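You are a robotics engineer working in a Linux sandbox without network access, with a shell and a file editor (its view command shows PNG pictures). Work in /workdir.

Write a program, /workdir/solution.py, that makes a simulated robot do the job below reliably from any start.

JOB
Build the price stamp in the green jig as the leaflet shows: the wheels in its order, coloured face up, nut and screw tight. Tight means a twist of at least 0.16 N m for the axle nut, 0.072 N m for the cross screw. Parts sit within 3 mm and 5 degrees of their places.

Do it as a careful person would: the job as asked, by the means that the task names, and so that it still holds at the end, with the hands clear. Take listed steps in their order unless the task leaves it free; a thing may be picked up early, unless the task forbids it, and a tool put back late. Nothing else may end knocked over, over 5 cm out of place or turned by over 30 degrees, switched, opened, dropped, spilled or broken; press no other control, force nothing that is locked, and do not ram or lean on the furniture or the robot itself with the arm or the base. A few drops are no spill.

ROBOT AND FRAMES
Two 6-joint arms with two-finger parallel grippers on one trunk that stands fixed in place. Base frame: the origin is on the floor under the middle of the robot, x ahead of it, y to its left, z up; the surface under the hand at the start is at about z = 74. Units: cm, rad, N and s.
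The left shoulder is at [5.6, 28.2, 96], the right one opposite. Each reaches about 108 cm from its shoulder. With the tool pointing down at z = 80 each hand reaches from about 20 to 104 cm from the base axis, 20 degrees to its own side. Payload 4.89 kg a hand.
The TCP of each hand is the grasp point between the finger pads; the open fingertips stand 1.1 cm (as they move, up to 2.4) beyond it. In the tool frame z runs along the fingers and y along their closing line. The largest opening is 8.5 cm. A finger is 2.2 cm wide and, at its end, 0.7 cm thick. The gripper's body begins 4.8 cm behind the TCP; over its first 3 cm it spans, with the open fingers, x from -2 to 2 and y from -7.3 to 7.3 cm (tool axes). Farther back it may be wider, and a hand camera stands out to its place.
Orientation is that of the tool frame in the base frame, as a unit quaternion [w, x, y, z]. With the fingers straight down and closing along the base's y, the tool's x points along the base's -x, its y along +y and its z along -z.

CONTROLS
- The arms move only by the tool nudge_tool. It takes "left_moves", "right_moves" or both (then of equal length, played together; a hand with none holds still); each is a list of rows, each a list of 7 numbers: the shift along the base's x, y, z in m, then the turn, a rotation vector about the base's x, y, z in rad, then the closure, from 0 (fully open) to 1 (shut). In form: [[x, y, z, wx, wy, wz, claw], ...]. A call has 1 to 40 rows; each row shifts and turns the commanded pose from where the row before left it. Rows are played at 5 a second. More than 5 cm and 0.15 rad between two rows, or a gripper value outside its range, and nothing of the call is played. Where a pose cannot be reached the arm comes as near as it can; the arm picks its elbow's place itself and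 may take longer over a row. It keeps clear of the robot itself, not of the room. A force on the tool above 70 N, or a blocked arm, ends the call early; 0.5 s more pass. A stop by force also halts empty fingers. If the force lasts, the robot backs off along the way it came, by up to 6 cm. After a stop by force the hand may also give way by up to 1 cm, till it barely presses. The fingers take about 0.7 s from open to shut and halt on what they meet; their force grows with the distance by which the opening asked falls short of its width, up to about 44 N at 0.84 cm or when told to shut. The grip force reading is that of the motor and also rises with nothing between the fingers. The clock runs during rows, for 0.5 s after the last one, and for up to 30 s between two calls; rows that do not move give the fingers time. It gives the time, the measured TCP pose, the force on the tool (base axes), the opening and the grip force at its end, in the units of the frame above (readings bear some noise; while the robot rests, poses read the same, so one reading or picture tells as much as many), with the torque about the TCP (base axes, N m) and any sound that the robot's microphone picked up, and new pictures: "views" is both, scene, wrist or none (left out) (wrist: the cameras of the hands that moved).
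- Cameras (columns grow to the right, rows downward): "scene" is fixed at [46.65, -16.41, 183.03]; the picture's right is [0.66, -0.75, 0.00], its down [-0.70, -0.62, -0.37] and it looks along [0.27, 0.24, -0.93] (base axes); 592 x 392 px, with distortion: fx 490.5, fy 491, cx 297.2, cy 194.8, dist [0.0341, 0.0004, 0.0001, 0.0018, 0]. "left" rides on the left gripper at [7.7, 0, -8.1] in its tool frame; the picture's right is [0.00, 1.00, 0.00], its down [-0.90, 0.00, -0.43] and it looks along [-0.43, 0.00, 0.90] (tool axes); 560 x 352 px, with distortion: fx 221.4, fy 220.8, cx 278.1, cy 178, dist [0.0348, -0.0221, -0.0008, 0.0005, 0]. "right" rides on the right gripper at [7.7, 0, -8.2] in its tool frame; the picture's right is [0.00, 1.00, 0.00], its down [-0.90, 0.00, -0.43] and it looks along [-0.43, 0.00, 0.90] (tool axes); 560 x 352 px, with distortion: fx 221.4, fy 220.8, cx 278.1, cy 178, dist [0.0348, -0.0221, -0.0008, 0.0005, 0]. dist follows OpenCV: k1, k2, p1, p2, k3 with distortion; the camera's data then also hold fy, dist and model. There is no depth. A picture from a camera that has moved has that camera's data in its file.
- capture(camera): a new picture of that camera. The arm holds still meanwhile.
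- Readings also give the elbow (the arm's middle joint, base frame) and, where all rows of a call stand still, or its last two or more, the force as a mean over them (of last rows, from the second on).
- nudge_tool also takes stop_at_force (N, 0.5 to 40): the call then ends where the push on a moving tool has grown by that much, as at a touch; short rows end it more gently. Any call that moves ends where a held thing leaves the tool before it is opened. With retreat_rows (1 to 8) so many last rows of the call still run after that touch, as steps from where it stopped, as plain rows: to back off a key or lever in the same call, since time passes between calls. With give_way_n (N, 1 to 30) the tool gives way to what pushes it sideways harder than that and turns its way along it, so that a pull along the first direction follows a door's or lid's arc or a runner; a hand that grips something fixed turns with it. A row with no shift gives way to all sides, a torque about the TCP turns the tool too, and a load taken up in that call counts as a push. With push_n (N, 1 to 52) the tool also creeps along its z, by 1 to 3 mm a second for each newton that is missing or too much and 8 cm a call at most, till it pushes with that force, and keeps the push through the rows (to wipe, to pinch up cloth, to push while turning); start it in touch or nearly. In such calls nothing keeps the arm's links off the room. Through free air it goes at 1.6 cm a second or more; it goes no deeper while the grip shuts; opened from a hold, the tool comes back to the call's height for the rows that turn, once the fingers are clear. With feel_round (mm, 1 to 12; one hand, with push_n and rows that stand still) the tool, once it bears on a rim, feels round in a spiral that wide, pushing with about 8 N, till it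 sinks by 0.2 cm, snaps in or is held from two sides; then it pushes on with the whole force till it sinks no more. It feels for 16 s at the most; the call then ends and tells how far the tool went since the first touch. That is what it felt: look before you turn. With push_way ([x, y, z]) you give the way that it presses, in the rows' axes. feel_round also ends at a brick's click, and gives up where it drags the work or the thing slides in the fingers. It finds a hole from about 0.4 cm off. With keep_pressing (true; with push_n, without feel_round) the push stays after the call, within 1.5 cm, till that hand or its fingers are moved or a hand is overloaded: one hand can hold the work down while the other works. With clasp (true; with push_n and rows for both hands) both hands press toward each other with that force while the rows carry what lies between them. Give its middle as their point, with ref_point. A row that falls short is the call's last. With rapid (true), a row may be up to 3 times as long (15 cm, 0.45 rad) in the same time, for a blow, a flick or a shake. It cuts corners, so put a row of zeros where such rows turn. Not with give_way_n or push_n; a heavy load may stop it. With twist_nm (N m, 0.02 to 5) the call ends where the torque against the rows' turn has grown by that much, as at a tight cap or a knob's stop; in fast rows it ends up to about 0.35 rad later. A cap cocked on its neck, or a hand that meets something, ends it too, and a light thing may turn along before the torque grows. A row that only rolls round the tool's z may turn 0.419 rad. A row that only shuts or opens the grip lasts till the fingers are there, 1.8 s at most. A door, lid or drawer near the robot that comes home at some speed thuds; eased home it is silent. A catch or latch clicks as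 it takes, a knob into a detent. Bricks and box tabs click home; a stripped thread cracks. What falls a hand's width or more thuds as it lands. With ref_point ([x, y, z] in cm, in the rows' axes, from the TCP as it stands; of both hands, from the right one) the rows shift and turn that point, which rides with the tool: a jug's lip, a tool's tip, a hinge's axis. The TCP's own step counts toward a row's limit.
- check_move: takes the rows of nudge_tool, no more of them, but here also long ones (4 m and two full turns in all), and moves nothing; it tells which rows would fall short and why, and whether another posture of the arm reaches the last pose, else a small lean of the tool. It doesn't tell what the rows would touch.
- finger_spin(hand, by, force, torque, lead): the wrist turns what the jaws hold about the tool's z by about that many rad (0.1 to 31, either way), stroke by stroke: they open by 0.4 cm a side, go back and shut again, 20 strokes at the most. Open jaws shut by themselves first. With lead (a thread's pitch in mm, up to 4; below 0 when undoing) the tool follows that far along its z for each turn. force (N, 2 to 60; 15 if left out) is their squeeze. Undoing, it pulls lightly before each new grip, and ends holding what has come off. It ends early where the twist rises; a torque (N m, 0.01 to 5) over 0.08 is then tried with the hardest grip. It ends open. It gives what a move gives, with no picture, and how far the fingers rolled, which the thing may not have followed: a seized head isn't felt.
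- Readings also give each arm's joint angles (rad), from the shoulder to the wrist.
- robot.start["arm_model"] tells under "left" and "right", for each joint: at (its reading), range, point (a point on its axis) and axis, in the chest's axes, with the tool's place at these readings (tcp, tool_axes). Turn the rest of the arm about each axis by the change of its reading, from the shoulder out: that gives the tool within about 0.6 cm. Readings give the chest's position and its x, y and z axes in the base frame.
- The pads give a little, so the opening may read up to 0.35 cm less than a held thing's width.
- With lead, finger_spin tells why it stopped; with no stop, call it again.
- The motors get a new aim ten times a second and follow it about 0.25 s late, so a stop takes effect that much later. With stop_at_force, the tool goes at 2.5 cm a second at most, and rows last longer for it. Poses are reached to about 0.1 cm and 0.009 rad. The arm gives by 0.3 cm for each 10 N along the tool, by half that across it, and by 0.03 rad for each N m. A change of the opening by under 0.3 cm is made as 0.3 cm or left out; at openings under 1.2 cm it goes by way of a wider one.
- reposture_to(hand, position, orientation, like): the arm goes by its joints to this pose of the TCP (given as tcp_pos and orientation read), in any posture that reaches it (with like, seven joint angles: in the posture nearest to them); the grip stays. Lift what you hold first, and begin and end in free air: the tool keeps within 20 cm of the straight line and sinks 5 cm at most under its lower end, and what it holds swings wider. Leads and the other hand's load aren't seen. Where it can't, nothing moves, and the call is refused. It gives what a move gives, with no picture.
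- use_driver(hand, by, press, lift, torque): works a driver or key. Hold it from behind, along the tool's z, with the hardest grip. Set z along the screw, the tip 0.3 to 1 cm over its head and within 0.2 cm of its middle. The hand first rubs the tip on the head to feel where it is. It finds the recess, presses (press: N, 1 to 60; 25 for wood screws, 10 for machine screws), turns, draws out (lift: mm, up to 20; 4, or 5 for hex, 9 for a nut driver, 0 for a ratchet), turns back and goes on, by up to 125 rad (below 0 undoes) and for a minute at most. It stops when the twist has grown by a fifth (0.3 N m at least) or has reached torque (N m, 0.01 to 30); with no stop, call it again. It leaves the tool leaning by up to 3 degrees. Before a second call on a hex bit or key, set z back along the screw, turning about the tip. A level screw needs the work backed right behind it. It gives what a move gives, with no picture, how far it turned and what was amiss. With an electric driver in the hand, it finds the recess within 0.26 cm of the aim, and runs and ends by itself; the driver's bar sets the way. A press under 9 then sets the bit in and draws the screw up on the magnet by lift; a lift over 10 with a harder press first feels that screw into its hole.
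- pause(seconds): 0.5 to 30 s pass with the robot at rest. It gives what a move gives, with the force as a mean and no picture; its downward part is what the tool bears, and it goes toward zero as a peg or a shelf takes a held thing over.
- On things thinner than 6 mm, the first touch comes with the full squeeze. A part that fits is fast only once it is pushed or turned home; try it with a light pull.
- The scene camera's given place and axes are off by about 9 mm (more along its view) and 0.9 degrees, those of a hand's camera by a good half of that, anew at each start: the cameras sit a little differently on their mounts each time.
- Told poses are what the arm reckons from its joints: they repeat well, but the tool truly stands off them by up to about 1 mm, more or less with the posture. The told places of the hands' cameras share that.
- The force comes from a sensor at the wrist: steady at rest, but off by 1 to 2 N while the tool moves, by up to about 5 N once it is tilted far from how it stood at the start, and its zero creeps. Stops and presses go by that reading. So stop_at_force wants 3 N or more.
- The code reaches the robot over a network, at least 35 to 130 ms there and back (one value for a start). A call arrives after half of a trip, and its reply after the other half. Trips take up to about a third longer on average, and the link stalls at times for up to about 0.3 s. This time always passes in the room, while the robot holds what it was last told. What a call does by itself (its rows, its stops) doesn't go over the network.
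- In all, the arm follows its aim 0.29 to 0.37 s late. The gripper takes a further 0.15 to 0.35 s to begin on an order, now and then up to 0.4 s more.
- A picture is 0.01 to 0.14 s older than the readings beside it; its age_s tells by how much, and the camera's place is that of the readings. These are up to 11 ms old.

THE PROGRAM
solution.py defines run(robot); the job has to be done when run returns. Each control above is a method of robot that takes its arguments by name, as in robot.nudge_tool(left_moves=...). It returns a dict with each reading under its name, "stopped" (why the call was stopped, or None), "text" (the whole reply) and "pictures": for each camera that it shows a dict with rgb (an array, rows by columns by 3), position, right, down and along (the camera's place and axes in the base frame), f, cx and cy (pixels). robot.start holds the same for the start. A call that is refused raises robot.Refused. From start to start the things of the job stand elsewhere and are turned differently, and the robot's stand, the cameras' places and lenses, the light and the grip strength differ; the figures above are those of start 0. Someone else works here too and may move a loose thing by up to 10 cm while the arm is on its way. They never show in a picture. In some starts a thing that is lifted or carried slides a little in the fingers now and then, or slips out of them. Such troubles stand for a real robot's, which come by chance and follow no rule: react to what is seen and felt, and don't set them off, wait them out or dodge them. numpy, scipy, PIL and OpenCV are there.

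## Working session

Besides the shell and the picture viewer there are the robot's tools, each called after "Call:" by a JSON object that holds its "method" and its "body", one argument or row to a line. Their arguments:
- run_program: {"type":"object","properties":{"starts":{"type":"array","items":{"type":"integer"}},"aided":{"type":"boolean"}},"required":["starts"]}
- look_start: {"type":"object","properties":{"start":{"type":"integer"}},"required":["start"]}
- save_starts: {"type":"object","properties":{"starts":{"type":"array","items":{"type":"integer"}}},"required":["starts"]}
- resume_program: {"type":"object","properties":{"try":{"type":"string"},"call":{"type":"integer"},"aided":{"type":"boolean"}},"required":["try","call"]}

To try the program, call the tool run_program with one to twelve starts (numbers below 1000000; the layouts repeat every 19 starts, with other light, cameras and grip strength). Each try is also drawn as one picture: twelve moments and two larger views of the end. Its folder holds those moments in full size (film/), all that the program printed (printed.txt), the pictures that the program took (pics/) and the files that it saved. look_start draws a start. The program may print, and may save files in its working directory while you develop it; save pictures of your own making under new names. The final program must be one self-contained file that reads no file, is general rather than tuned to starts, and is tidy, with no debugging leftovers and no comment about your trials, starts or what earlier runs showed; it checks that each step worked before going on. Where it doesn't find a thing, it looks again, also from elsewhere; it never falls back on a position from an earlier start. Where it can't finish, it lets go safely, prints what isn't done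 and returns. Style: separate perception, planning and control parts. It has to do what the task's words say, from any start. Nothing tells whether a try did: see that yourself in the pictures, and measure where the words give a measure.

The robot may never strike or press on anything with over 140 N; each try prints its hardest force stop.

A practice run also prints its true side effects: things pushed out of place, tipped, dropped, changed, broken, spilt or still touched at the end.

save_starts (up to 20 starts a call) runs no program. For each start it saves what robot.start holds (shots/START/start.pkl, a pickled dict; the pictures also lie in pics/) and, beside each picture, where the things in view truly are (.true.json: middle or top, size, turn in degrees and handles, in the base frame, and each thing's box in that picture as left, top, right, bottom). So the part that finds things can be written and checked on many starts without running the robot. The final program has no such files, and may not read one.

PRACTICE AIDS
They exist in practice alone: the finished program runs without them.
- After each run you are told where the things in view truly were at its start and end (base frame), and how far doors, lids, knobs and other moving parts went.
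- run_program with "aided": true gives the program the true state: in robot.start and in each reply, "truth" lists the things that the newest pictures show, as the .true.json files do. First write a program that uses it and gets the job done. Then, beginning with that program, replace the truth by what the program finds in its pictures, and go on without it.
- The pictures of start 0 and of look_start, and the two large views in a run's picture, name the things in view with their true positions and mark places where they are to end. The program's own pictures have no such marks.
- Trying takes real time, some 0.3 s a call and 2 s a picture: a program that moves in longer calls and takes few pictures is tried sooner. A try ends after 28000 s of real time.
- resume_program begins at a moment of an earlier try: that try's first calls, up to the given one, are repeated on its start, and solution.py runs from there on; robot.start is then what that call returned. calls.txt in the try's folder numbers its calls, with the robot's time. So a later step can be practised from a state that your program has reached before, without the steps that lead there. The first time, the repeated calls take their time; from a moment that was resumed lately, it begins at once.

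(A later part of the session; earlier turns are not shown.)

Call:
{"method": "run_program", "body": {
  "starts": [70,71,72,73,74,75,76,77,78,79,80,81],
  "aided": true
}}

```text
start 70: the program ran to its end; ended at 2041 s after 852 calls; force stops 0; side effects: none; picture: runs/041_start70/film.png
truly, at the start (base frame, cm): axle plate middle [52.0, -3.0, 78.2], turned -74.0 degrees; handle block middle [83.6, -33.5, 76.5], turned -152.0 degrees; cover plate middle [54.9, -20.6, 75.5], turned -75.0 degrees; type wheel middle [73.0, 12.8, 74.4], turned -12.0 degrees; spacer middle [73.4, 40.9, 75.5], turned -94.0 degrees; type wheel middle [55.5, 13.6, 74.4], turned 49.0 degrees; spacer middle [72.9, 35.1, 75.5], turned -94.0 degrees; type wheel middle [47.7, 43.1, 74.4], turned -52.0 degrees; spacer middle [72.5, 29.3, 75.5], turned -94.0 degrees; type wheel middle [72.3, -0.6, 74.4], turned -157.0 degrees; spacer middle [72.1, 23.6, 75.5], turned -94.0 degrees; type wheel middle [43.4, 10.3, 74.4], turned -134.0 degrees; axle nut middle [60.6, -22.8, 75.2], turned -1.0 degrees; cross screw middle [65.6, -12.6, 74.8], turned 66.0 degrees; stubby screwdriver middle [58.0, -31.7, 76.1], turned -75.0 degrees; type wheel tray middle [65.2, 32.8, 74.8], turned -94.0 degrees
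truly, at the end (base frame, cm): axle plate middle [64.8, 6.2, 79.2], turned -90.0 degrees; handle block middle [64.9, 1.1, 78.5], turned -89.0 degrees; cover plate middle [64.8, 6.2, 81.8], turned -90.0 degrees; type wheel middle [64.8, 8.5, 75.8], turned -91.0 degrees; type wheel middle [64.8, 8.5, 77.1], turned -40.0 degrees; type wheel middle [64.8, 8.5, 78.4], turned 129.0 degrees; type wheel middle [64.8, 8.5, 81.0], turned 115.0 degrees; type wheel middle [64.8, 8.5, 79.7], turned 128.0 degrees; axle nut middle [64.8, 8.5, 82.7], turned -45.0 degrees; cross screw middle [64.9, 4.2, 81.5], turned -86.0 degrees; stubby screwdriver middle [58.2, -31.7, 76.1], turned -76.0 degrees; frame tray middle [62.9, -25.1, 75.1], turned -75.0 degrees; type wheel tray middle [65.2, 32.8, 74.8], turned -94.0 degrees; letter s block middle [57.0, -52.9, 75.7], turned -94.0 degrees; letter y block middle [57.0, -58.3, 75.7], turned -90.0 degrees; letter t block middle [63.8, -52.9, 75.7], turned -86.0 degrees
blue wheel: it is no longer where it was seen; trying again
The stamp is built.

start 71: the program ran to its end; ended at 2210 s after 795 calls; force stops 0; side effects: none; picture: runs/041_start71/film.png
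truly, at the start (base frame, cm): axle plate middle [69.9, -29.6, 78.7], turned 66.0 degrees; handle block middle [70.7, -6.8, 76.5], turned -126.0 degrees; cover plate middle [62.3, -22.4, 75.5], turned -101.0 degrees; type wheel middle [65.2, 5.1, 74.4], turned 87.0 degrees; spacer middle [86.8, 31.6, 75.5], turned -89.0 degrees; type wheel middle [69.9, 44.4, 74.4], turned 145.0 degrees; spacer middle [86.8, 25.8, 75.5], turned -89.0 degrees; type wheel middle [104.9, 32.2, 74.4], turned 57.0 degrees; spacer middle [86.9, 20.0, 75.5], turned -89.0 degrees; type wheel middle [76.6, 13.3, 74.9], turned -32.0 degrees; spacer middle [87.0, 14.2, 75.5], turned -89.0 degrees; type wheel middle [61.4, 13.6, 74.4], turned 72.0 degrees; axle nut middle [78.2, -27.1, 75.2], turned -84.0 degrees; cross screw middle [63.3, -40.1, 74.9], turned -122.0 degrees; stubby screwdriver middle [60.2, -33.7, 76.1], turned -101.0 degrees; frame tray middle [67.5, -30.0, 75.1], turned -101.0 degrees
truly, at the end (base frame, cm): axle plate middle [79.8, 1.3, 79.2], turned -90.0 degrees; handle block middle [79.8, -3.9, 78.5], turned -91.0 degrees; cover plate middle [79.9, 1.3, 81.8], turned -88.0 degrees; type wheel middle [79.8, 3.5, 75.8], turned -55.0 degrees; type wheel middle [79.8, 3.5, 77.1], turned -26.0 degrees; type wheel middle [79.8, 3.6, 78.4], turned -83.0 degrees; type wheel middle [79.8, 3.5, 79.7], turned -19.0 degrees; type wheel middle [79.8, 3.5, 81.0], turned -7.0 degrees; axle nut middle [79.8, 3.6, 82.7], turned -160.0 degrees; cross screw middle [79.9, -0.8, 81.5], turned -106.0 degrees; stubby screwdriver middle [60.4, -33.8, 76.1], turned -101.0 degrees; frame tray middle [67.5, -30.0, 75.1], turned -100.0 degrees
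axle plate: it slipped out of the fingers; trying again
red wheel: it slipped out of the fingers; trying again
cover plate: it is not in its seat; trying again
The stamp is built.

start 72: the program ran to its end; ended at 2144 s after 817 calls; force stops 0; side effects: none; picture: runs/041_start72/film.png
truly, at the start (base frame, cm): axle plate middle [56.7, -19.1, 78.2], turned -85.0 degrees; handle block middle [92.0, -28.4, 76.5], turned 63.0 degrees; cover plate middle [67.3, -16.0, 75.5], turned -90.0 degrees; type wheel middle [66.1, 33.7, 74.9], turned 105.0 degrees; spacer middle [82.6, 37.4, 75.5], turned -90.0 degrees; type wheel middle [85.6, 44.1, 74.4], turned -95.0 degrees; spacer middle [82.6, 31.6, 75.5], turned -90.0 degrees; type wheel middle [55.5, 28.3, 74.4], turned 93.0 degrees; spacer middle [82.6, 25.8, 75.5], turned -90.0 degrees; type wheel middle [51.5, 18.0, 74.4], turned 125.0 degrees; spacer middle [82.7, 20.0, 75.5], turned -90.0 degrees; type wheel middle [66.5, 11.5, 74.4], turned -166.0 degrees; axle nut middle [84.3, 2.7, 74.7], turned -57.0 degrees; cross screw middle [67.8, 0.3, 74.4], turned -51.0 degrees; stubby screwdriver middle [67.3, -27.5, 76.1], turned -90.0 degrees; type wheel tray middle [75.0, 28.7, 74.8], turned -90.0 degrees
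truly, at the end (base frame, cm): axle plate middle [74.8, 6.2, 79.2], turned -90.0 degrees; handle block middle [74.8, 1.1, 78.5], turned -92.0 degrees; cover plate middle [74.8, 6.2, 81.8], turned -89.0 degrees; type wheel middle [74.8, 8.5, 75.8], turned 17.0 degrees; type wheel middle [74.8, 8.5, 78.4], turned 127.0 degrees; type wheel middle [74.8, 8.5, 77.1], turned -31.0 degrees; type wheel middle [74.8, 8.5, 79.7], turned 56.0 degrees; type wheel middle [74.8, 8.5, 81.0], turned 104.0 degrees; axle nut middle [74.8, 8.5, 82.7], turned 10.0 degrees; cross screw middle [74.9, 4.2, 81.5], turned -114.0 degrees; stubby screwdriver middle [67.4, -27.5, 76.1], turned -91.0 degrees; letter s block middle [67.0, -52.9, 75.7], turned -94.0 degrees; type wheel tray middle [75.0, 28.7, 74.8], turned -90.0 degrees; frame tray middle [73.8, -22.5, 75.1], turned -90.0 degrees; letter y block middle [67.0, -58.3, 75.7], turned -90.0 degrees
blue wheel: it slipped out of the fingers; trying again
yellow wheel: it is no longer where it was seen; trying again
cover plate: it slipped out of the fingers; trying again
The stamp is built.

start 73: the program ran to its end; ended at 2091 s after 833 calls; force stops 0; side effects: none; picture: runs/041_start73/film.png
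truly, at the start (base frame, cm): axle plate middle [87.6, -28.0, 78.2], turned -86.0 degrees; handle block middle [60.7, -3.5, 76.5], turned -24.0 degrees; cover plate middle [63.8, -20.6, 75.5], turned -83.0 degrees; type wheel middle [51.9, 11.9, 74.4], turned -83.0 degrees; spacer middle [81.6, 40.4, 75.5], turned -88.0 degrees; type wheel middle [68.7, 22.8, 74.9], turned 81.0 degrees; spacer middle [81.8, 34.6, 75.5], turned -88.0 degrees; type wheel middle [57.0, 36.3, 74.4], turned -44.0 degrees; spacer middle [82.1, 28.8, 75.5], turned -88.0 degrees; type wheel middle [83.8, 12.9, 74.4], turned 62.0 degrees; spacer middle [82.3, 23.0, 75.5], turned -88.0 degrees; type wheel middle [97.1, 35.8, 74.4], turned -153.0 degrees; axle nut middle [84.8, -7.9, 74.7], turned 152.0 degrees; cross screw middle [67.4, -21.8, 74.9], turned 74.0 degrees; stubby screwdriver middle [65.3, -32.0, 76.1], turned -83.0 degrees; frame tray middle [71.1, -26.2, 75.1], turned -83.0 degrees
truly, at the end (base frame, cm): axle plate middle [74.8, 6.2, 79.2], turned -90.0 degrees; handle block middle [74.8, 1.1, 78.5], turned -91.0 degrees; cover plate middle [74.9, 6.2, 81.8], turned -88.0 degrees; type wheel middle [74.9, 8.6, 75.8], turned -165.0 degrees; type wheel middle [74.8, 8.5, 77.1], turned 65.0 degrees; type wheel middle [74.8, 8.5, 78.4], turned -139.0 degrees; type wheel middle [74.8, 8.5, 79.7], turned -22.0 degrees; type wheel middle [74.8, 8.5, 81.0], turned 68.0 degrees; axle nut middle [74.8, 8.5, 82.7], turned 135.0 degrees; cross screw middle [74.9, 4.2, 81.5], turned -113.0 degrees; stubby screwdriver middle [65.5, -32.0, 76.1], turned -83.0 degrees; frame tray middle [71.1, -26.2, 75.1], turned -83.0 degrees; type wheel tray middle [74.3, 31.4, 74.8], turned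 -88.0 degrees; letter y block middle [67.0, -58.3, 75.7], turned -90.0 degrees
blue wheel: it is no longer where it was seen; trying again
yellow wheel: it slipped out of the fingers; trying again
cross screw: it slipped out of the fingers; trying again
The stamp is built.

start 74: the program ran to its end; ended at 1959 s after 742 calls; force stops 0; side effects: none; picture: runs/041_start74/film.png
truly, at the start (base frame, cm): axle plate middle [55.8, -24.2, 78.7], turned 119.0 degrees; handle block middle [69.8, -25.0, 76.7], turned -133.0 degrees; cover plate middle [47.2, -19.0, 75.5], turned -69.0 degrees; type wheel middle [60.3, 18.7, 74.9], turned 147.0 degrees; spacer middle [76.4, 34.2, 75.5], turned -90.0 degrees; type wheel middle [66.7, 43.0, 74.4], turned -179.0 degrees; spacer middle [76.4, 28.4, 75.5], turned -90.0 degrees; type wheel middle [77.9, -9.2, 74.4], turned -81.0 degrees; spacer middle [76.4, 22.6, 75.5], turned -90.0 degrees; type wheel middle [88.2, 37.1, 74.4], turned 30.0 degrees; spacer middle [76.4, 16.8, 75.5], turned -90.0 degrees; type wheel middle [39.6, 19.7, 74.4], turned 70.0 degrees; axle nut middle [59.5, -13.1, 75.2], turned -70.0 degrees; cross screw middle [77.1, -49.0, 74.3], turned -81.0 degrees; frame tray middle [55.6, -22.7, 75.1], turned -69.0 degrees; type wheel tray middle [68.8, 25.5, 74.8], turned -90.0 degrees
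truly, at the end (base frame, cm): axle plate middle [69.8, 1.2, 79.2], turned -90.0 degrees; handle block middle [69.7, -4.0, 78.5], turned -92.0 degrees; cover plate middle [69.9, 1.2, 81.8], turned -88.0 degrees; type wheel middle [69.9, 3.4, 75.8], turned 56.0 degrees; type wheel middle [69.9, 3.5, 77.1], turned 57.0 degrees; type wheel middle [69.8, 3.5, 78.4], turned -138.0 degrees; type wheel middle [69.8, 3.4, 81.0], turned -144.0 degrees; type wheel middle [69.9, 3.4, 79.7], turned -3.0 degrees; axle nut middle [69.8, 3.5, 82.7], turned -105.0 degrees; cross screw middle [69.9, -0.8, 81.5], turned -130.0 degrees; stubby screwdriver middle [51.5, -29.7, 76.1], turned -70.0 degrees; frame tray middle [55.6, -22.7, 75.1], turned -69.0 degrees; type wheel tray middle [68.8, 25.5, 74.8], turned -90.0 degrees; letter s block middle [62.0, -57.9, 75.7], turned -94.0 degrees; letter y block middle [62.0, -63.3, 75.7], turned -90.0 degrees
The stamp is built.

start 75: the program ran to its end; ended at 1935 s after 717 calls; force stops 0; side effects: none; picture: runs/041_start75/film.png
truly, at the start (base frame, cm): axle plate middle [89.8, -29.0, 78.2], turned 129.0 degrees; handle block middle [80.8, -3.5, 76.9], turned 134.0 degrees; cover plate middle [67.3, -16.0, 75.5], turned -90.0 degrees; type wheel middle [54.4, 8.9, 74.4], turned 38.0 degrees; spacer middle [78.3, 42.4, 75.5], turned -96.0 degrees; type wheel middle [97.6, 38.4, 74.4], turned -126.0 degrees; spacer middle [77.7, 36.6, 75.5], turned -96.0 degrees; type wheel middle [83.6, 13.8, 74.4], turned 97.0 degrees; spacer middle [77.1, 30.9, 75.5], turned -96.0 degrees; type wheel middle [66.2, -2.1, 74.4], turned -153.0 degrees; spacer middle [76.4, 25.1, 75.5], turned -96.0 degrees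; type wheel middle [64.3, 15.3, 74.4], turned 65.0 degrees; axle nut middle [55.9, 2.0, 74.7], turned -158.0 degrees; cross screw middle [84.9, -41.0, 74.4], turned 90.0 degrees; type wheel tray middle [69.8, 34.6, 74.8], turned -96.0 degrees; stubby screwdriver middle [67.3, -27.5, 76.1], turned -90.0 degrees
truly, at the end (base frame, cm): axle plate middle [74.8, 6.2, 79.2], turned -90.0 degrees; handle block middle [74.8, 1.1, 78.5], turned -90.0 degrees; cover plate middle [74.8, 6.2, 81.8], turned -90.0 degrees; type wheel middle [74.8, 8.5, 75.8], turned -12.0 degrees; type wheel middle [74.8, 8.5, 78.4], turned 81.0 degrees; type wheel middle [74.8, 8.5, 77.1], turned 27.0 degrees; type wheel middle [74.8, 8.5, 81.0], turned 77.0 degrees; type wheel middle [74.8, 8.5, 79.7], turned -61.0 degrees; axle nut middle [74.8, 8.5, 82.7], turned 132.0 degrees; cross screw middle [74.8, 4.3, 81.5], turned -117.0 degrees; stubby screwdriver middle [67.6, -27.5, 76.1], turned -91.0 degrees; type wheel tray middle [69.8, 34.6, 74.8], turned -96.0 degrees; frame tray middle [73.8, -22.5, 75.1], turned -90.0 degrees; letter y block middle [67.0, -58.3, 75.7], turned -90.0 degrees
The stamp is built.

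start 76: the program ran to its end; ended at 1951 s after 706 calls; force stops 0; side effects: none; picture: runs/041_start76/film.png
truly, at the start (base frame, cm): axle plate middle [66.3, 1.4, 78.2], turned 71.0 degrees; handle block middle [78.2, -40.8, 76.5], turned 143.0 degrees; cover plate middle [72.3, -16.0, 75.5], turned -90.0 degrees; type wheel middle [54.4, 20.3, 74.4], turned -22.0 degrees; spacer middle [86.4, 39.2, 75.5], turned -90.0 degrees; type wheel middle [86.4, 13.9, 74.4], turned -33.0 degrees; spacer middle [86.4, 33.4, 75.5], turned -90.0 degrees; type wheel middle [64.8, 10.4, 74.4], turned -62.0 degrees; spacer middle [86.4, 27.6, 75.5], turned -90.0 degrees; type wheel middle [75.6, 25.6, 74.9], turned 166.0 degrees; spacer middle [86.4, 21.8, 75.5], turned -90.0 degrees; type wheel middle [77.1, 38.5, 74.9], turned -127.0 degrees; axle nut middle [98.8, -22.4, 74.7], turned 62.0 degrees; cross screw middle [78.6, -8.4, 74.3], turned -65.0 degrees; stubby screwdriver middle [72.3, -27.5, 76.1], turned -90.0 degrees; type wheel tray middle [78.8, 30.5, 74.8], turned -90.0 degrees
truly, at the end (base frame, cm): axle plate middle [79.8, 6.2, 79.2], turned -90.0 degrees; handle block middle [79.8, 1.1, 78.5], turned -90.0 degrees; cover plate middle [79.8, 6.2, 81.8], turned -91.0 degrees; type wheel middle [79.8, 8.5, 75.8], turned -113.0 degrees; type wheel middle [79.8, 8.6, 77.1], turned 173.0 degrees; type wheel middle [79.9, 8.5, 78.4], turned -88.0 degrees; type wheel middle [79.9, 8.5, 79.7], turned 53.0 degrees; type wheel middle [79.9, 8.5, 81.0], turned 157.0 degrees; axle nut middle [79.8, 8.5, 82.7], turned 3.0 degrees; stubby screwdriver middle [72.4, -27.4, 76.1], turned -91.0 degrees; letter s block middle [72.0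, -52.9, 75.7], turned -94.0 degrees
The stamp is built.

start 77: the program ran to its end; ended at 2190 s after 836 calls; force stops 0; side effects: none; picture: runs/041_start77/film.png
truly, at the start (base frame, cm): axle plate middle [74.8, -13.3, 78.7], turned -76.0 degrees; handle block middle [54.1, 2.8, 76.5], turned -123.0 degrees; cover plate middle [69.3, -8.6, 75.5], turned -91.0 degrees; type wheel middle [84.0, 12.5, 74.4], turned 117.0 degrees; spacer middle [81.4, 44.2, 75.5], turned -90.0 degrees; type wheel middle [100.1, 37.2, 74.4], turned 114.0 degrees; spacer middle [81.4, 38.4, 75.5], turned -90.0 degrees; type wheel middle [64.8, 12.6, 74.4], turned -137.0 degrees; spacer middle [81.4, 32.6, 75.5], turned -90.0 degrees; type wheel middle [66.5, 34.4, 74.9], turned -14.0 degrees; spacer middle [81.4, 26.8, 75.5], turned -90.0 degrees; type wheel middle [80.2, 56.9, 74.4], turned -114.0 degrees; axle nut middle [80.3, -33.6, 74.7], turned -59.0 degrees; cross screw middle [59.2, -32.3, 74.3], turned 126.0 degrees; type wheel tray middle [73.8, 35.5, 74.8], turned -90.0 degrees; stubby screwdriver middle [69.1, -20.1, 76.1], turned -91.0 degrees
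truly, at the end (base frame, cm): axle plate middle [74.8, 11.2, 79.2], turned -90.0 degrees; handle block middle [74.7, 6.1, 78.5], turned -92.0 degrees; cover plate middle [74.8, 11.2, 81.8], turned -89.0 degrees; type wheel middle [74.8, 13.5, 75.8], turned 107.0 degrees; type wheel middle [74.8, 13.5, 78.4], turned -26.0 degrees; type wheel middle [74.8, 13.5, 77.1], turned 171.0 degrees; type wheel middle [74.9, 13.5, 79.7], turned -126.0 degrees; type wheel middle [74.9, 13.5, 81.0], turned 88.0 degrees; axle nut middle [74.8, 13.5, 82.7], turned -116.0 degrees; cross screw middle [74.8, 9.3, 81.5], turned -107.0 degrees; letter s block middle [67.0, -47.9, 75.7], turned -94.0 degrees; stubby screwdriver middle [69.2, -20.2, 76.1], turned -92.0 degrees; letter y block middle [67.0, -53.3, 75.7], turned -90.0 degrees; type wheel tray middle [73.8, 35.5, 74.8], turned -90.0 degrees; letter t block middle [73.8, -47.9, 75.7], turned -86.0 degrees; letter h block middle [67.0, -58.7, 75.7], turned -86.0 degrees
yellow wheel: it is no longer where it was seen; trying again
cross screw: it slipped out of the fingers; trying again
The stamp is built.

start 78: the program ran to its end; ended at 2062 s after 793 calls; force stops 0; side effects: none; picture: runs/041_start78/film.png
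truly, at the start (base frame, cm): axle plate middle [65.0, -15.8, 78.7], turned -78.0 degrees; handle block middle [75.6, 14.8, 76.9], turned -148.0 degrees; cover plate middle [58.8, -16.8, 75.5], turned -78.0 degrees; type wheel middle [62.5, 33.2, 74.9], turned 91.0 degrees; spacer middle [76.4, 44.2, 75.5], turned -90.0 degrees; type wheel middle [44.2, 24.1, 74.4], turned 119.0 degrees; spacer middle [76.4, 38.4, 75.5], turned -90.0 degrees; type wheel middle [51.7, 14.4, 74.4], turned -161.0 degrees; spacer middle [76.4, 32.6, 75.5], turned -90.0 degrees; type wheel middle [60.3, 16.1, 74.4], turned -137.0 degrees; spacer middle [76.4, 26.8, 75.5], turned -90.0 degrees; type wheel middle [81.8, 56.7, 74.4], turned -13.0 degrees; axle nut middle [60.9, 1.8, 74.7], turned 110.0 degrees; cross screw middle [93.0, -16.5, 74.4], turned -12.0 degrees; type wheel tray middle [68.8, 35.5, 74.8], turned -90.0 degrees; stubby screwdriver middle [61.1, -28.0, 76.1], turned -78.0 degrees
truly, at the end (base frame, cm): axle plate middle [69.8, 11.2, 79.2], turned -90.0 degrees; handle block middle [69.7, 6.1, 78.5], turned -91.0 degrees; cover plate middle [69.8, 11.2, 81.8], turned -90.0 degrees; type wheel middle [69.8, 13.5, 75.8], turned 70.0 degrees; type wheel middle [69.8, 13.4, 77.1], turned 42.0 degrees; type wheel middle [69.8, 13.4, 78.4], turned 166.0 degrees; type wheel middle [69.8, 13.5, 79.7], turned 142.0 degrees; type wheel middle [69.8, 13.5, 81.0], turned -133.0 degrees; axle nut middle [69.8, 13.5, 82.7], turned 96.0 degrees; cross screw middle [69.8, 9.2, 81.5], turned -75.0 degrees; stubby screwdriver middle [61.3, -28.0, 76.1], turned -79.0 degrees; letter s block middle [62.0, -47.9, 75.7], turned -94.0 degrees; frame tray middle [66.5, -21.8,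 75.1], turned -78.0 degrees; type wheel tray middle [68.8, 35.5, 74.8], turned -90.0 degrees; letter y block middle [62.0, -53.3, 75.7], turned -90.0 degrees; letter t block middle [68.8, -47.9, 75.7], turned -86.0 degrees
The stamp is built.

start 79: the program ran to its end; ended at 2043 s after 864 calls; force stops 0; side effects: none; picture: runs/041_start79/film.png
truly, at the start (base frame, cm): axle plate middle [54.9, -10.2, 78.2], turned -164.0 degrees; handle block middle [73.6, -28.8, 77.0], turned -119.0 degrees; cover plate middle [63.5, -16.6, 75.5], turned -92.0 degrees; type wheel middle [86.1, 39.3, 74.4], turned -48.0 degrees; spacer middle [73.6, 44.0, 75.5], turned -89.0 degrees; type wheel middle [74.7, 20.1, 74.4], turned -73.0 degrees; spacer middle [73.7, 38.2, 75.5], turned -89.0 degrees; type wheel middle [51.7, -1.1, 74.4], turned 88.0 degrees; spacer middle [73.8, 32.4, 75.5], turned -89.0 degrees; type wheel middle [59.8, 1.4, 74.4], turned -148.0 degrees; spacer middle [73.9, 26.6, 75.5], turned -89.0 degrees; type wheel middle [52.4, 9.5, 74.4], turned -82.0 degrees; axle nut middle [65.9, -41.8, 74.7], turned -29.0 degrees; cross screw middle [67.1, -27.8, 74.8], turned -111.0 degrees; stubby screwdriver middle [63.0, -28.1, 76.1], turned -92.0 degrees; frame tray middle [69.7, -23.4, 75.1], turned -92.0 degrees
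truly, at the end (base frame, cm): axle plate middle [69.8, 6.2, 79.2], turned -90.0 degrees; handle block middle [69.8, 1.0, 78.5], turned -92.0 degrees; cover plate middle [69.9, 6.2, 81.8], turned -86.0 degrees; type wheel middle [69.8, 8.4, 75.8], turned -60.0 degrees; type wheel middle [69.8, 8.5, 77.1], turned -90.0 degrees; type wheel middle [69.8, 8.5, 78.4], turned 26.0 degrees; type wheel middle [69.8, 8.5, 81.0], turned 127.0 degrees; type wheel middle [69.8, 8.5, 79.7], turned -151.0 degrees; axle nut middle [69.8, 8.5, 82.7], turned -17.0 degrees; cross screw middle [69.9, 4.2, 81.5], turned -106.0 degrees; stubby screwdriver middle [63.1, -28.2, 76.1], turned -94.0 degrees; type wheel tray middle [66.2, 35.2, 74.8], turned -89.0 degrees; letter s block middle [62.0, -52.9, 75.7], turned -94.0 degrees; frame tray middle [69.7, -23.4, 75.1], turned -92.0 degrees; letter y block middle [62.0, -58.3, 75.7], turned -90.0 degrees; letter t block middle [68.8, -52.9, 75.7], turned -86.0 degrees
The stamp is built.

start 80: the program ran to its end; ended at 2048 s after 787 calls; force stops 0; side effects: none; picture: runs/041_start80/film.png
truly, at the start (base frame, cm): axle plate middle [83.4, -7.4, 78.2], turned -171.0 degrees; handle block middle [88.6, -41.4, 76.5], turned -157.0 degrees; cover plate middle [67.3, -16.0, 75.5], turned -90.0 degrees; type wheel middle [56.4, 2.5, 74.4], turned -20.0 degrees; spacer middle [81.4, 39.2, 75.5], turned -90.0 degrees; type wheel middle [60.0, 31.8, 74.4], turned -67.0 degrees; spacer middle [81.4, 33.4, 75.5], turned -90.0 degrees; type wheel middle [95.9, 39.6, 74.4], turned 175.0 degrees; spacer middle [81.4, 27.6, 75.5], turned -90.0 degrees; type wheel middle [82.8, 49.1, 74.4], turned -124.0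 degrees; spacer middle [81.4, 21.8, 75.5], turned -90.0 degrees; type wheel middle [54.8, 38.3, 74.4], turned -83.0 degrees; axle nut middle [58.1, -11.2, 74.7], turned -156.0 degrees; cross screw middle [90.6, -24.9, 74.4], turned -159.0 degrees; type wheel tray middle [73.8, 30.5, 74.8], turned -90.0 degrees; stubby screwdriver middle [67.3, -27.5, 76.1], turned -90.0 degrees
truly, at the end (base frame, cm): axle plate middle [74.8, 6.2, 79.2], turned -90.0 degrees; handle block middle [74.9, 1.1, 78.5], turned -90.0 degrees; cover plate middle [74.8, 6.2, 81.8], turned -90.0 degrees; type wheel middle [74.8, 8.5, 75.8], turned -89.0 degrees; type wheel middle [74.9, 8.5, 77.1], turned -145.0 degrees; type wheel middle [74.9, 8.5, 78.4], turned 157.0 degrees; type wheel middle [74.8, 8.5, 79.7], turned 63.0 degrees; type wheel middle [74.8, 8.5, 81.0], turned -166.0 degrees; axle nut middle [74.8, 8.5, 82.7], turned -180.0 degrees; cross screw middle [74.9, 4.2, 81.5], turned -100.0 degrees; stubby screwdriver middle [67.3, -27.4, 76.1], turned -91.0 degrees; letter s block middle [67.0, -52.9, 75.7], turned -94.0 degrees; type wheel tray middle [73.8, 30.5, 74.8], turned -90.0 degrees; frame tray middle [73.8, -22.5, 75.1], turned -90.0 degrees
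The stamp is built.

start 81: the program ran to its end; ended at 2577 s after 1036 calls; force stops 0; side effects: none; picture: runs/041_start81/film.png
truly, at the start (base frame, cm): axle plate middle [78.4, -5.3, 78.2], turned -30.0 degrees; handle block middle [60.1, -1.1, 76.5], turned -71.0 degrees; cover plate middle [56.6, -18.8, 75.5], turned -90.0 degrees; type wheel middle [70.2, 26.5, 74.9], turned -92.0 degrees; spacer middle [77.4, 34.9, 75.5], turned -92.0 degrees; type wheel middle [71.4, 49.6, 74.4], turned -158.0 degrees; spacer middle [77.1, 29.1, 75.5], turned -92.0 degrees; type wheel middle [45.9, 17.1, 74.4], turned 89.0 degrees; spacer middle [76.9, 23.4, 75.5], turned -92.0 degrees; type wheel middle [66.0, 34.0, 74.9], turned 87.0 degrees; spacer middle [76.7, 17.6, 75.5], turned -92.0 degrees; type wheel middle [81.8, 45.8, 74.4], turned -119.0 degrees; axle nut middle [69.1, -36.9, 75.2], turned -88.0 degrees; cross screw middle [77.9, -30.0, 74.4], turned -50.0 degrees; type wheel tray middle [69.4, 26.5, 74.8], turned -92.0 degrees; stubby screwdriver middle [56.5, -30.3, 76.1], turned -90.0 degrees
truly, at the end (base frame, cm): axle plate middle [69.8, 6.2, 79.2], turned -90.0 degrees; handle block middle [69.6, 1.0, 78.5], turned -94.0 degrees; cover plate middle [69.8, 6.2, 81.8], turned -90.0 degrees; type wheel middle [69.8, 8.4, 75.8], turned -171.0 degrees; type wheel middle [69.8, 8.5, 78.4], turned 61.0 degrees; type wheel middle [69.8, 8.5, 77.1], turned 14.0 degrees; type wheel middle [69.8, 8.5, 79.7], turned -29.0 degrees; type wheel middle [69.8, 8.4, 81.0], turned 95.0 degrees; axle nut middle [69.8, 8.5, 82.7], turned 69.0 degrees; cross screw middle [69.8, 4.1, 81.5], turned -98.0 degrees; frame tray middle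 [63.1, -25.4, 75.1], turned -90.0 degrees; letter s block middle [62.0, -52.9, 75.7], turned -94.0 degrees; type wheel tray middle [69.4, 26.5, 74.8], turned -92.0 degrees; stubby screwdriver middle [55.7, 3.4, 75.4], turned -44.0 degrees; letter y block middle [62.0, -58.3, 75.7], turned -90.0 degrees; letter t block middle [68.8, -52.9, 75.7], turned -86.0 degrees
red wheel: it is no longer where it was seen; trying again
axle nut: it has shifted in the fingers; trying again
axle nut: it slipped out of the fingers; trying again
screwdriver: it slipped out of the fingers; trying again
screwdriver: the fingers did not shut on the part as planned; trying again
screwdriver: the fingers did not shut on the part as planned; trying again
screwdriver: the fingers did not shut on the part as planned; trying again
screwdriver: the fingers did not shut on the part as planned; trying again
screwdriver: the fingers did not shut on the part as planned; trying again
screwdriver: the fingers did not shut on the part as planned; trying again
screwdriver: the fingers did not shut on the part as planned; trying again
screwdriver: the fingers did not shut on the part as planned; trying again
screwdriver: the fingers did not shut on the part as planned; trying again
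screwdriver: the fingers did not shut on the part as planned; trying again
screwdriver: the fingers did not shut on the part as planned; trying again
screwdriver: the fingers did not shut on the part as planned; trying again
Stopped: the screwdriver could not be fitted. Not done: screwdriver, squaring the handle.
```

```bash
cd /workdir; ls; ls tries 2>/dev/null | tail -20; cat tmp/lg.sh
```

```text
dev
pics
runs
shots
solution.py
start0
tmp
#!/bin/bash
# lg.sh RUN [from] [to]: condensed log
cat /workdir/runs/$1*/log.txt | grep -v -e "  at \[" -e "lower free" -e " again " | sed -e 's/^ *[0-9]* #//' -e 's/np.float64//g' -e 's/  */ /g' -e 's/ l0.0//' -e 's/| true [a-z ]*/T/' | cut -c1-${W:-150} | sed -n "${2:-1},${3:-9999}p"
```

```bash
cd /workdir; ls runs | tail -15; W=190 tmp/lg.sh 041_start81 | tail -120
```

```text
040_start60
040_start66
040_start69
041_start70
041_start71
041_start72
041_start73
041_start74
041_start75
041_start76
041_start77
041_start78
041_start79
041_start80
041_start81
605 lay at [52.86 2.45 77.39] h31 t1 0.4s
608 lower touch [52.8 2.43 77.33] over last -0.06 op 2.72
616 seen axle nut 1 [52.85 2.44 74. ] y-80.2 z [-0. 0. 1.] s0.95 [614, 616] T[52.8, 2.5, 74.7] y106.0 l0
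616 grasp right [52.85 2.44 76.66] h25 t0 w 2.78 direct leeway 7.15 0 0.5s
627 shut right 2.75 gf 22.0
628 STOP nudge_tool stopped in row 5 (right hand): the held thing left the tool; the commanded pose is now the measured one
628 PRINT axle nut: it slipped out of the fingers; trying again
635 leads axle nut Disc 2 [([53.0, 2.0], 0.95)] 1s
639 seen axle nut 2 [52.79 2.42 74. ] y34.9 z [-0. 0. 1.] s0.94 [637, 639] T[52.8, 2.5, 74.7] y100.0 l0
639 grasp right [52.79 2.42 76.66] h35 t0 w 2.78 direct leeway 6.54 0 0.4s
650 shut right 2.8 gf 22.0
653 held 653 [0.01 0.03 0. ] [ 0.3 0.06 -0. ] s0.95
653 stamp [-0.09 -0.03 -0. ] s0.84
653 goal [69.74 8.43 85.43] h1 t0 seat [69.76 8.46 82.8 ] y0.6
658 lower touch [69.76 8.41 85.39] over last -0.04 op 2.75
663 spin 16.005 7 [69.83, 8.41, 85.31] [-0.5, 0.0, 0.8] [-0.03, -0.09, 0.01] op 4.16
664 spin 16.005 7 [69.86, 8.4, 85.15] [-0.4, -0.5, 1.1] [0.05, -0.07, -0.01] op 4.16
665 STOP finger_spin the twist at the wrist rose to the torque asked for
665 spin 5.585 5 [69.85, 8.36, 85.16] [0.4, -0.8, 1.1] [0.08, 0.03, 0.0] op 4.16
666 STOP finger_spin the twist at the wrist rose to the torque asked for
666 spin 0.017 2 [69.83, 8.4, 85.17] [-0.2, -1.2, 1.6] [0.16, -0.03, 0.01] op 4.19
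674 check [69.75 8.42 81.95] y-1.5 l1.0 off [-0.03 -0.04 -0.05] s0.92 [672, 674] T[69.8, 8.5, 82.7] y70.0 l0
674 STEP cross screw 
699 survey (93, (0, 0)) [676, 678, 680, 682, 684, 686, 689, 691, 693, 695, 697, 699]
699 leads cross screw Screw 12 [([78.0, -30.0], 0.83), ([62.0, -57.0], 0.3), ([57.0, -31.0], 0.28), ([56.0, -32.0], 0.2)] 27s
706 seen cross screw 1 [ 77.8 -29.99 74. ] y128.0 z [ 0. -0. 1.] s0.79 [703, 706] T[77.9, -30.0, 74.4] y-50.0 l79
706 grasp right [ 78.34 -30.69 76.41] h-52 t0 w 0.4 direct leeway 1.33 394 0.1s
716 lower touch [ 78.31 -30.71 76.44] over last 0.03 op 1.47
717 shut right 0.4 gf 18.3
720 held 720 [0.03 0.02 0. ] [-0. -0. -0.] s0.70
726 shut left 0.88 gf 22.5
734 held 734 [0.11 0.03 0. ] [-0. -0. -0.] s0.72
734 stamp [0.02 0.09 0. ] s0.91
734 goal [70.05 4.26 84.89] h2 t0 seat [69.89 4.29 81.14] y91.0
737 lower touch [70.02 4.28 85.07] over last 0.18 op 0.88
743 spin 16.005 7 [69.9, 4.27, 84.49] [-0.4, 0.4, 0.0] [-0.04, -0.11, -0.02] op 1.47
744 spin 16.005 8 [69.95, 4.11, 84.49] [-0.7, 0.6, -0.2] [-0.05, -0.15, -0.03] op 1.47
745 STOP finger_spin the twist at the wrist rose to the torque asked for
745 spin 5.655 5 [69.97, 4.14, 84.5] [-0.8, 0.3, -0.4] [0.0, -0.17, -0.02] op 1.47
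747 STEP screwdriver 
747 leads screwdriver Screwdriver 12 [([56.0, -30.0], 0.75), ([69.0, 11.0], 0.17), ([72.0, -2.0], 0.04), ([56.0, -29.0], 0.0)] 12s
754 seen screwdriver 1 [ 56.44 -30.26 74.5 ] y87.2 l0.2 z [-0. -0. 1.] s0.78 [752, 754] T[56.5, -30.3, 76.1] y-90.0 l0
754 grasp right [ 56.42 -30.62 77.3 ] h-93 t0 w 2.95 direct leeway 1.11 532 0.0s
765 shut right 2.91 gf 21.6
768 held 768 [0.01 0.02 0. ] [ 0.45 -0.62 -1.2 ] s0.71
774 shut left 3.12 gf 22.0
778 STOP nudge_tool stopped in row 6 (left hand): the held thing left the tool; the commanded pose is now the measured one
778 TEXT heard: thud
778 PRINT screwdriver: it slipped out of the fingers; trying again
786 leads screwdriver Screwdriver 2 [([64.0, -3.0], 0.0)] 1s
786 leads screwdriver Screwdriver 12 [([69.0, 11.0], 0.17), ([72.0, -2.0], 0.04), ([72.0, -4.0], 0.0), ([75.0, -58.0], 0.0)] 11s
813 survey (93, (0, 0)) [788, 790, 792, 794, 796, 798, 803, 805, 807, 809, 811, 813]
813 leads screwdriver Screwdriver 12 [([64.0, -7.0], 0.54), ([64.0, -7.0], 0.37), ([69.0, 11.0], 0.23), ([62.0, -1.0], 0.0)] 11s
817 seen screwdriver 1 [63.97 -6.91 74. ] y124.1 l0.8 z [ 0.01 -0.01 1. ] s0.58 [815, 817] T[64.4, -6.5, 75.4] y-44.0 l78
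817 grasp right [62.82 -5.22 77.81] h34 t1 w 5.05 STAGE leeway 0.49 3189 1.1s
828 shut right 5.25 gf 22.2
829 lay at [53.9 4.38 77.84] h30 t0 0.6s
832 lower touch [53.88 4.35 77.87] over last 0.03 op 5.25
840 seen screwdriver 1 [55.06 2.76 74. ] y126.2 l0.5 z [-0.01 0.01 1. ] s0.58 [838, 840] T[55.3, 2.9, 75.4] y-48.0 l78
840 grasp right [55.25 2.5 76.8 ] h-54 t0 w 2.95 direct leeway 4.34 0 0.0s
851 shut right 2.59 gf 21.4
852 PRINT screwdriver: the fingers did not shut on the part as planned; trying again
858 seen screwdriver 1 [55.08 2.67 74. ] y125.2 l0.4 z [-0. 0.01 1. ] s0.69 [856, 858] T[55.3, 2.9, 75.4] y-48.0 l78
858 grasp right [55.27 2.4 76.8 ] h-55 t0 w 2.95 direct leeway 4.36 0 0.0s
866 shut right 2.59 gf 22.0
867 PRINT screwdriver: the fingers did not shut on the part as planned; trying again
873 seen screwdriver 1 [55.03 2.67 74. ] y124.5 l0.2 z [-0. 0. 1.] s0.64 [871, 873] T[55.3, 2.9, 75.4] y-48.0 l78
873 grasp right [55.23 2.39 76.8 ] h-55 t0 w 2.95 direct leeway 4.36 0 0.1s
881 shut right 2.59 gf 22.1
882 PRINT screwdriver: the fingers did not shut on the part as planned; trying again
888 seen screwdriver 1 [55.02 2.71 74. ] y123.4 l0.6 z [ 0.01 -0.01 1. ] s0.60 [886, 888] T[55.2, 2.9, 75.4] y-49.0 l78
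888 grasp right [55.23 2.4 76.79] h-57 t1 w 2.95 direct leeway 4.44 0 0.1s
898 shut right 2.59 gf 22.2
899 PRINT screwdriver: the fingers did not shut on the part as planned; trying again
905 seen screwdriver 1 [55.1 2.78 74. ] y124.0 l0.3 z [ 0. -0. 1.] s0.67 [903, 905] T[55.3, 3.0, 75.4] y-48.0 l78
905 grasp right [55.3 2.48 76.8 ] h-56 t0 w 2.95 direct leeway 4.29 0 0.1s
914 shut right 2.59 gf 21.8
915 PRINT screwdriver: the fingers did not shut on the part as planned; trying again
921 seen screwdriver 1 [55.13 2.72 74. ] y125.1 l0.8 z [-0.01 0.01 1. ] s0.72 [919, 921] T[55.4, 3.0, 75.4] y-48.0 l78
921 grasp right [55.31 2.46 76.8 ] h-55 t1 w 2.95 direct leeway 4.36 0 0.1s
929 shut right 2.59 gf 21.9
930 PRINT screwdriver: the fingers did not shut on the part as planned; trying again
936 seen screwdriver 1 [55.13 2.79 74. ] y123.7 l0.1 z [ 0. -0. 1.] s0.72 [934, 936] T[55.3, 3.0, 75.4] y-48.0 l78
936 grasp right [55.32 2.5 76.8 ] h-56 t0 w 2.95 direct leeway 4.30 0 0.0s
947 shut right 2.59 gf 22.1
948 PRINT screwdriver: the fingers did not shut on the part as planned; trying again
954 seen screwdriver 1 [55.2 2.88 74. ] y125.0 l0.2 z [ 0. -0. 1.] s0.69 [952, 954] T[55.4, 3.1, 75.4] y-47.0 l78
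954 grasp right [55.41 2.59 76.8 ] h-55 t0 w 2.95 direct leeway 4.27 0 0.1s
965 shut right 2.59 gf 22.1
966 PRINT screwdriver: the fingers did not shut on the part as planned; trying again
972 seen screwdriver 1 [55.24 2.87 74. ] y126.9 l0.3 z [ 0. -0. 1.] s0.66 [970, 972] T[55.5, 3.1, 75.4] y-46.0 l78
972 grasp right [55.46 2.58 76.8 ] h-53 t0 w 2.95 direct leeway 4.26 0 0.0s
983 shut right 2.59 gf 21.8
984 PRINT screwdriver: the fingers did not shut on the part as planned; trying again
990 seen screwdriver 1 [55.26 2.88 74. ] y126.7 l0.4 z [-0. 0.01 1. ] s0.68 [988, 990] T[55.5, 3.2, 75.4] y-46.0 l78
990 grasp right [55.46 2.62 76.8 ] h-53 t0 w 2.95 direct leeway 4.28 0 0.1s
1001 shut right 2.59 gf 21.7
1002 PRINT screwdriver: the fingers did not shut on the part as planned; trying again
1008 seen screwdriver 1 [55.33 3. 74. ] y126.5 l0.3 z [ 0. -0. 1.] s0.69 [1006, 1008] T[55.5, 3.2, 75.4] y-46.0 l78
1008 grasp right [55.55 2.7 76.8 ] h-54 t0 w 2.95 direct leeway 4.16 0 0.1s
1019 shut right 2.59 gf 21.7
1020 PRINT screwdriver: the fingers did not shut on the part as planned; trying again
1026 seen screwdriver 1 [55.44 3.09 74. ] y127.2 l0.3 z [ 0. -0. 1.] s0.66 [1024, 1026] T[55.6, 3.3, 75.4] y-45.0 l78
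1026 grasp right [55.66 2.8 76.8 ] h-53 t0 w 2.95 direct leeway 4.09 0 0.1s
1034 shut right 2.59 gf 21.8
1035 PRINT screwdriver: the fingers did not shut on the part as planned; trying again
1035 Traceback (most recent call last):
 File "solution.py", line 2322, in run
 builder.assemble()
 ~~~~~~~~~~~~~~~~^^
 File "solution.py", line 1984, in assemble
 self.persist(self.steps[0], self.use_screwdriver if self.steps[0].kind is SCREWDRIVER else self.mount)
 ~~~~~~~~~~~~^^^^^^^^^^^^^^^^^^^^^^^^^^^^^^^^^^^^^^^^^^^^^^^^^^^^^^^^^^^^^^^^^^^^^^^^^^^^^^^^^^^^^^^^^^
 File "solution.py", line 2360, in new
 r=old(*a,**k)
 File "solution.py", line 2029, in persist
 raise Setback(f"the {step.kind.name} could not be fitted")
<run_path>.Setback: the screwdriver could not be fitted

1035 PRINT Stopped: the screwdriver could not be fitted. Not done: screwdriver, squaring the handle.
```

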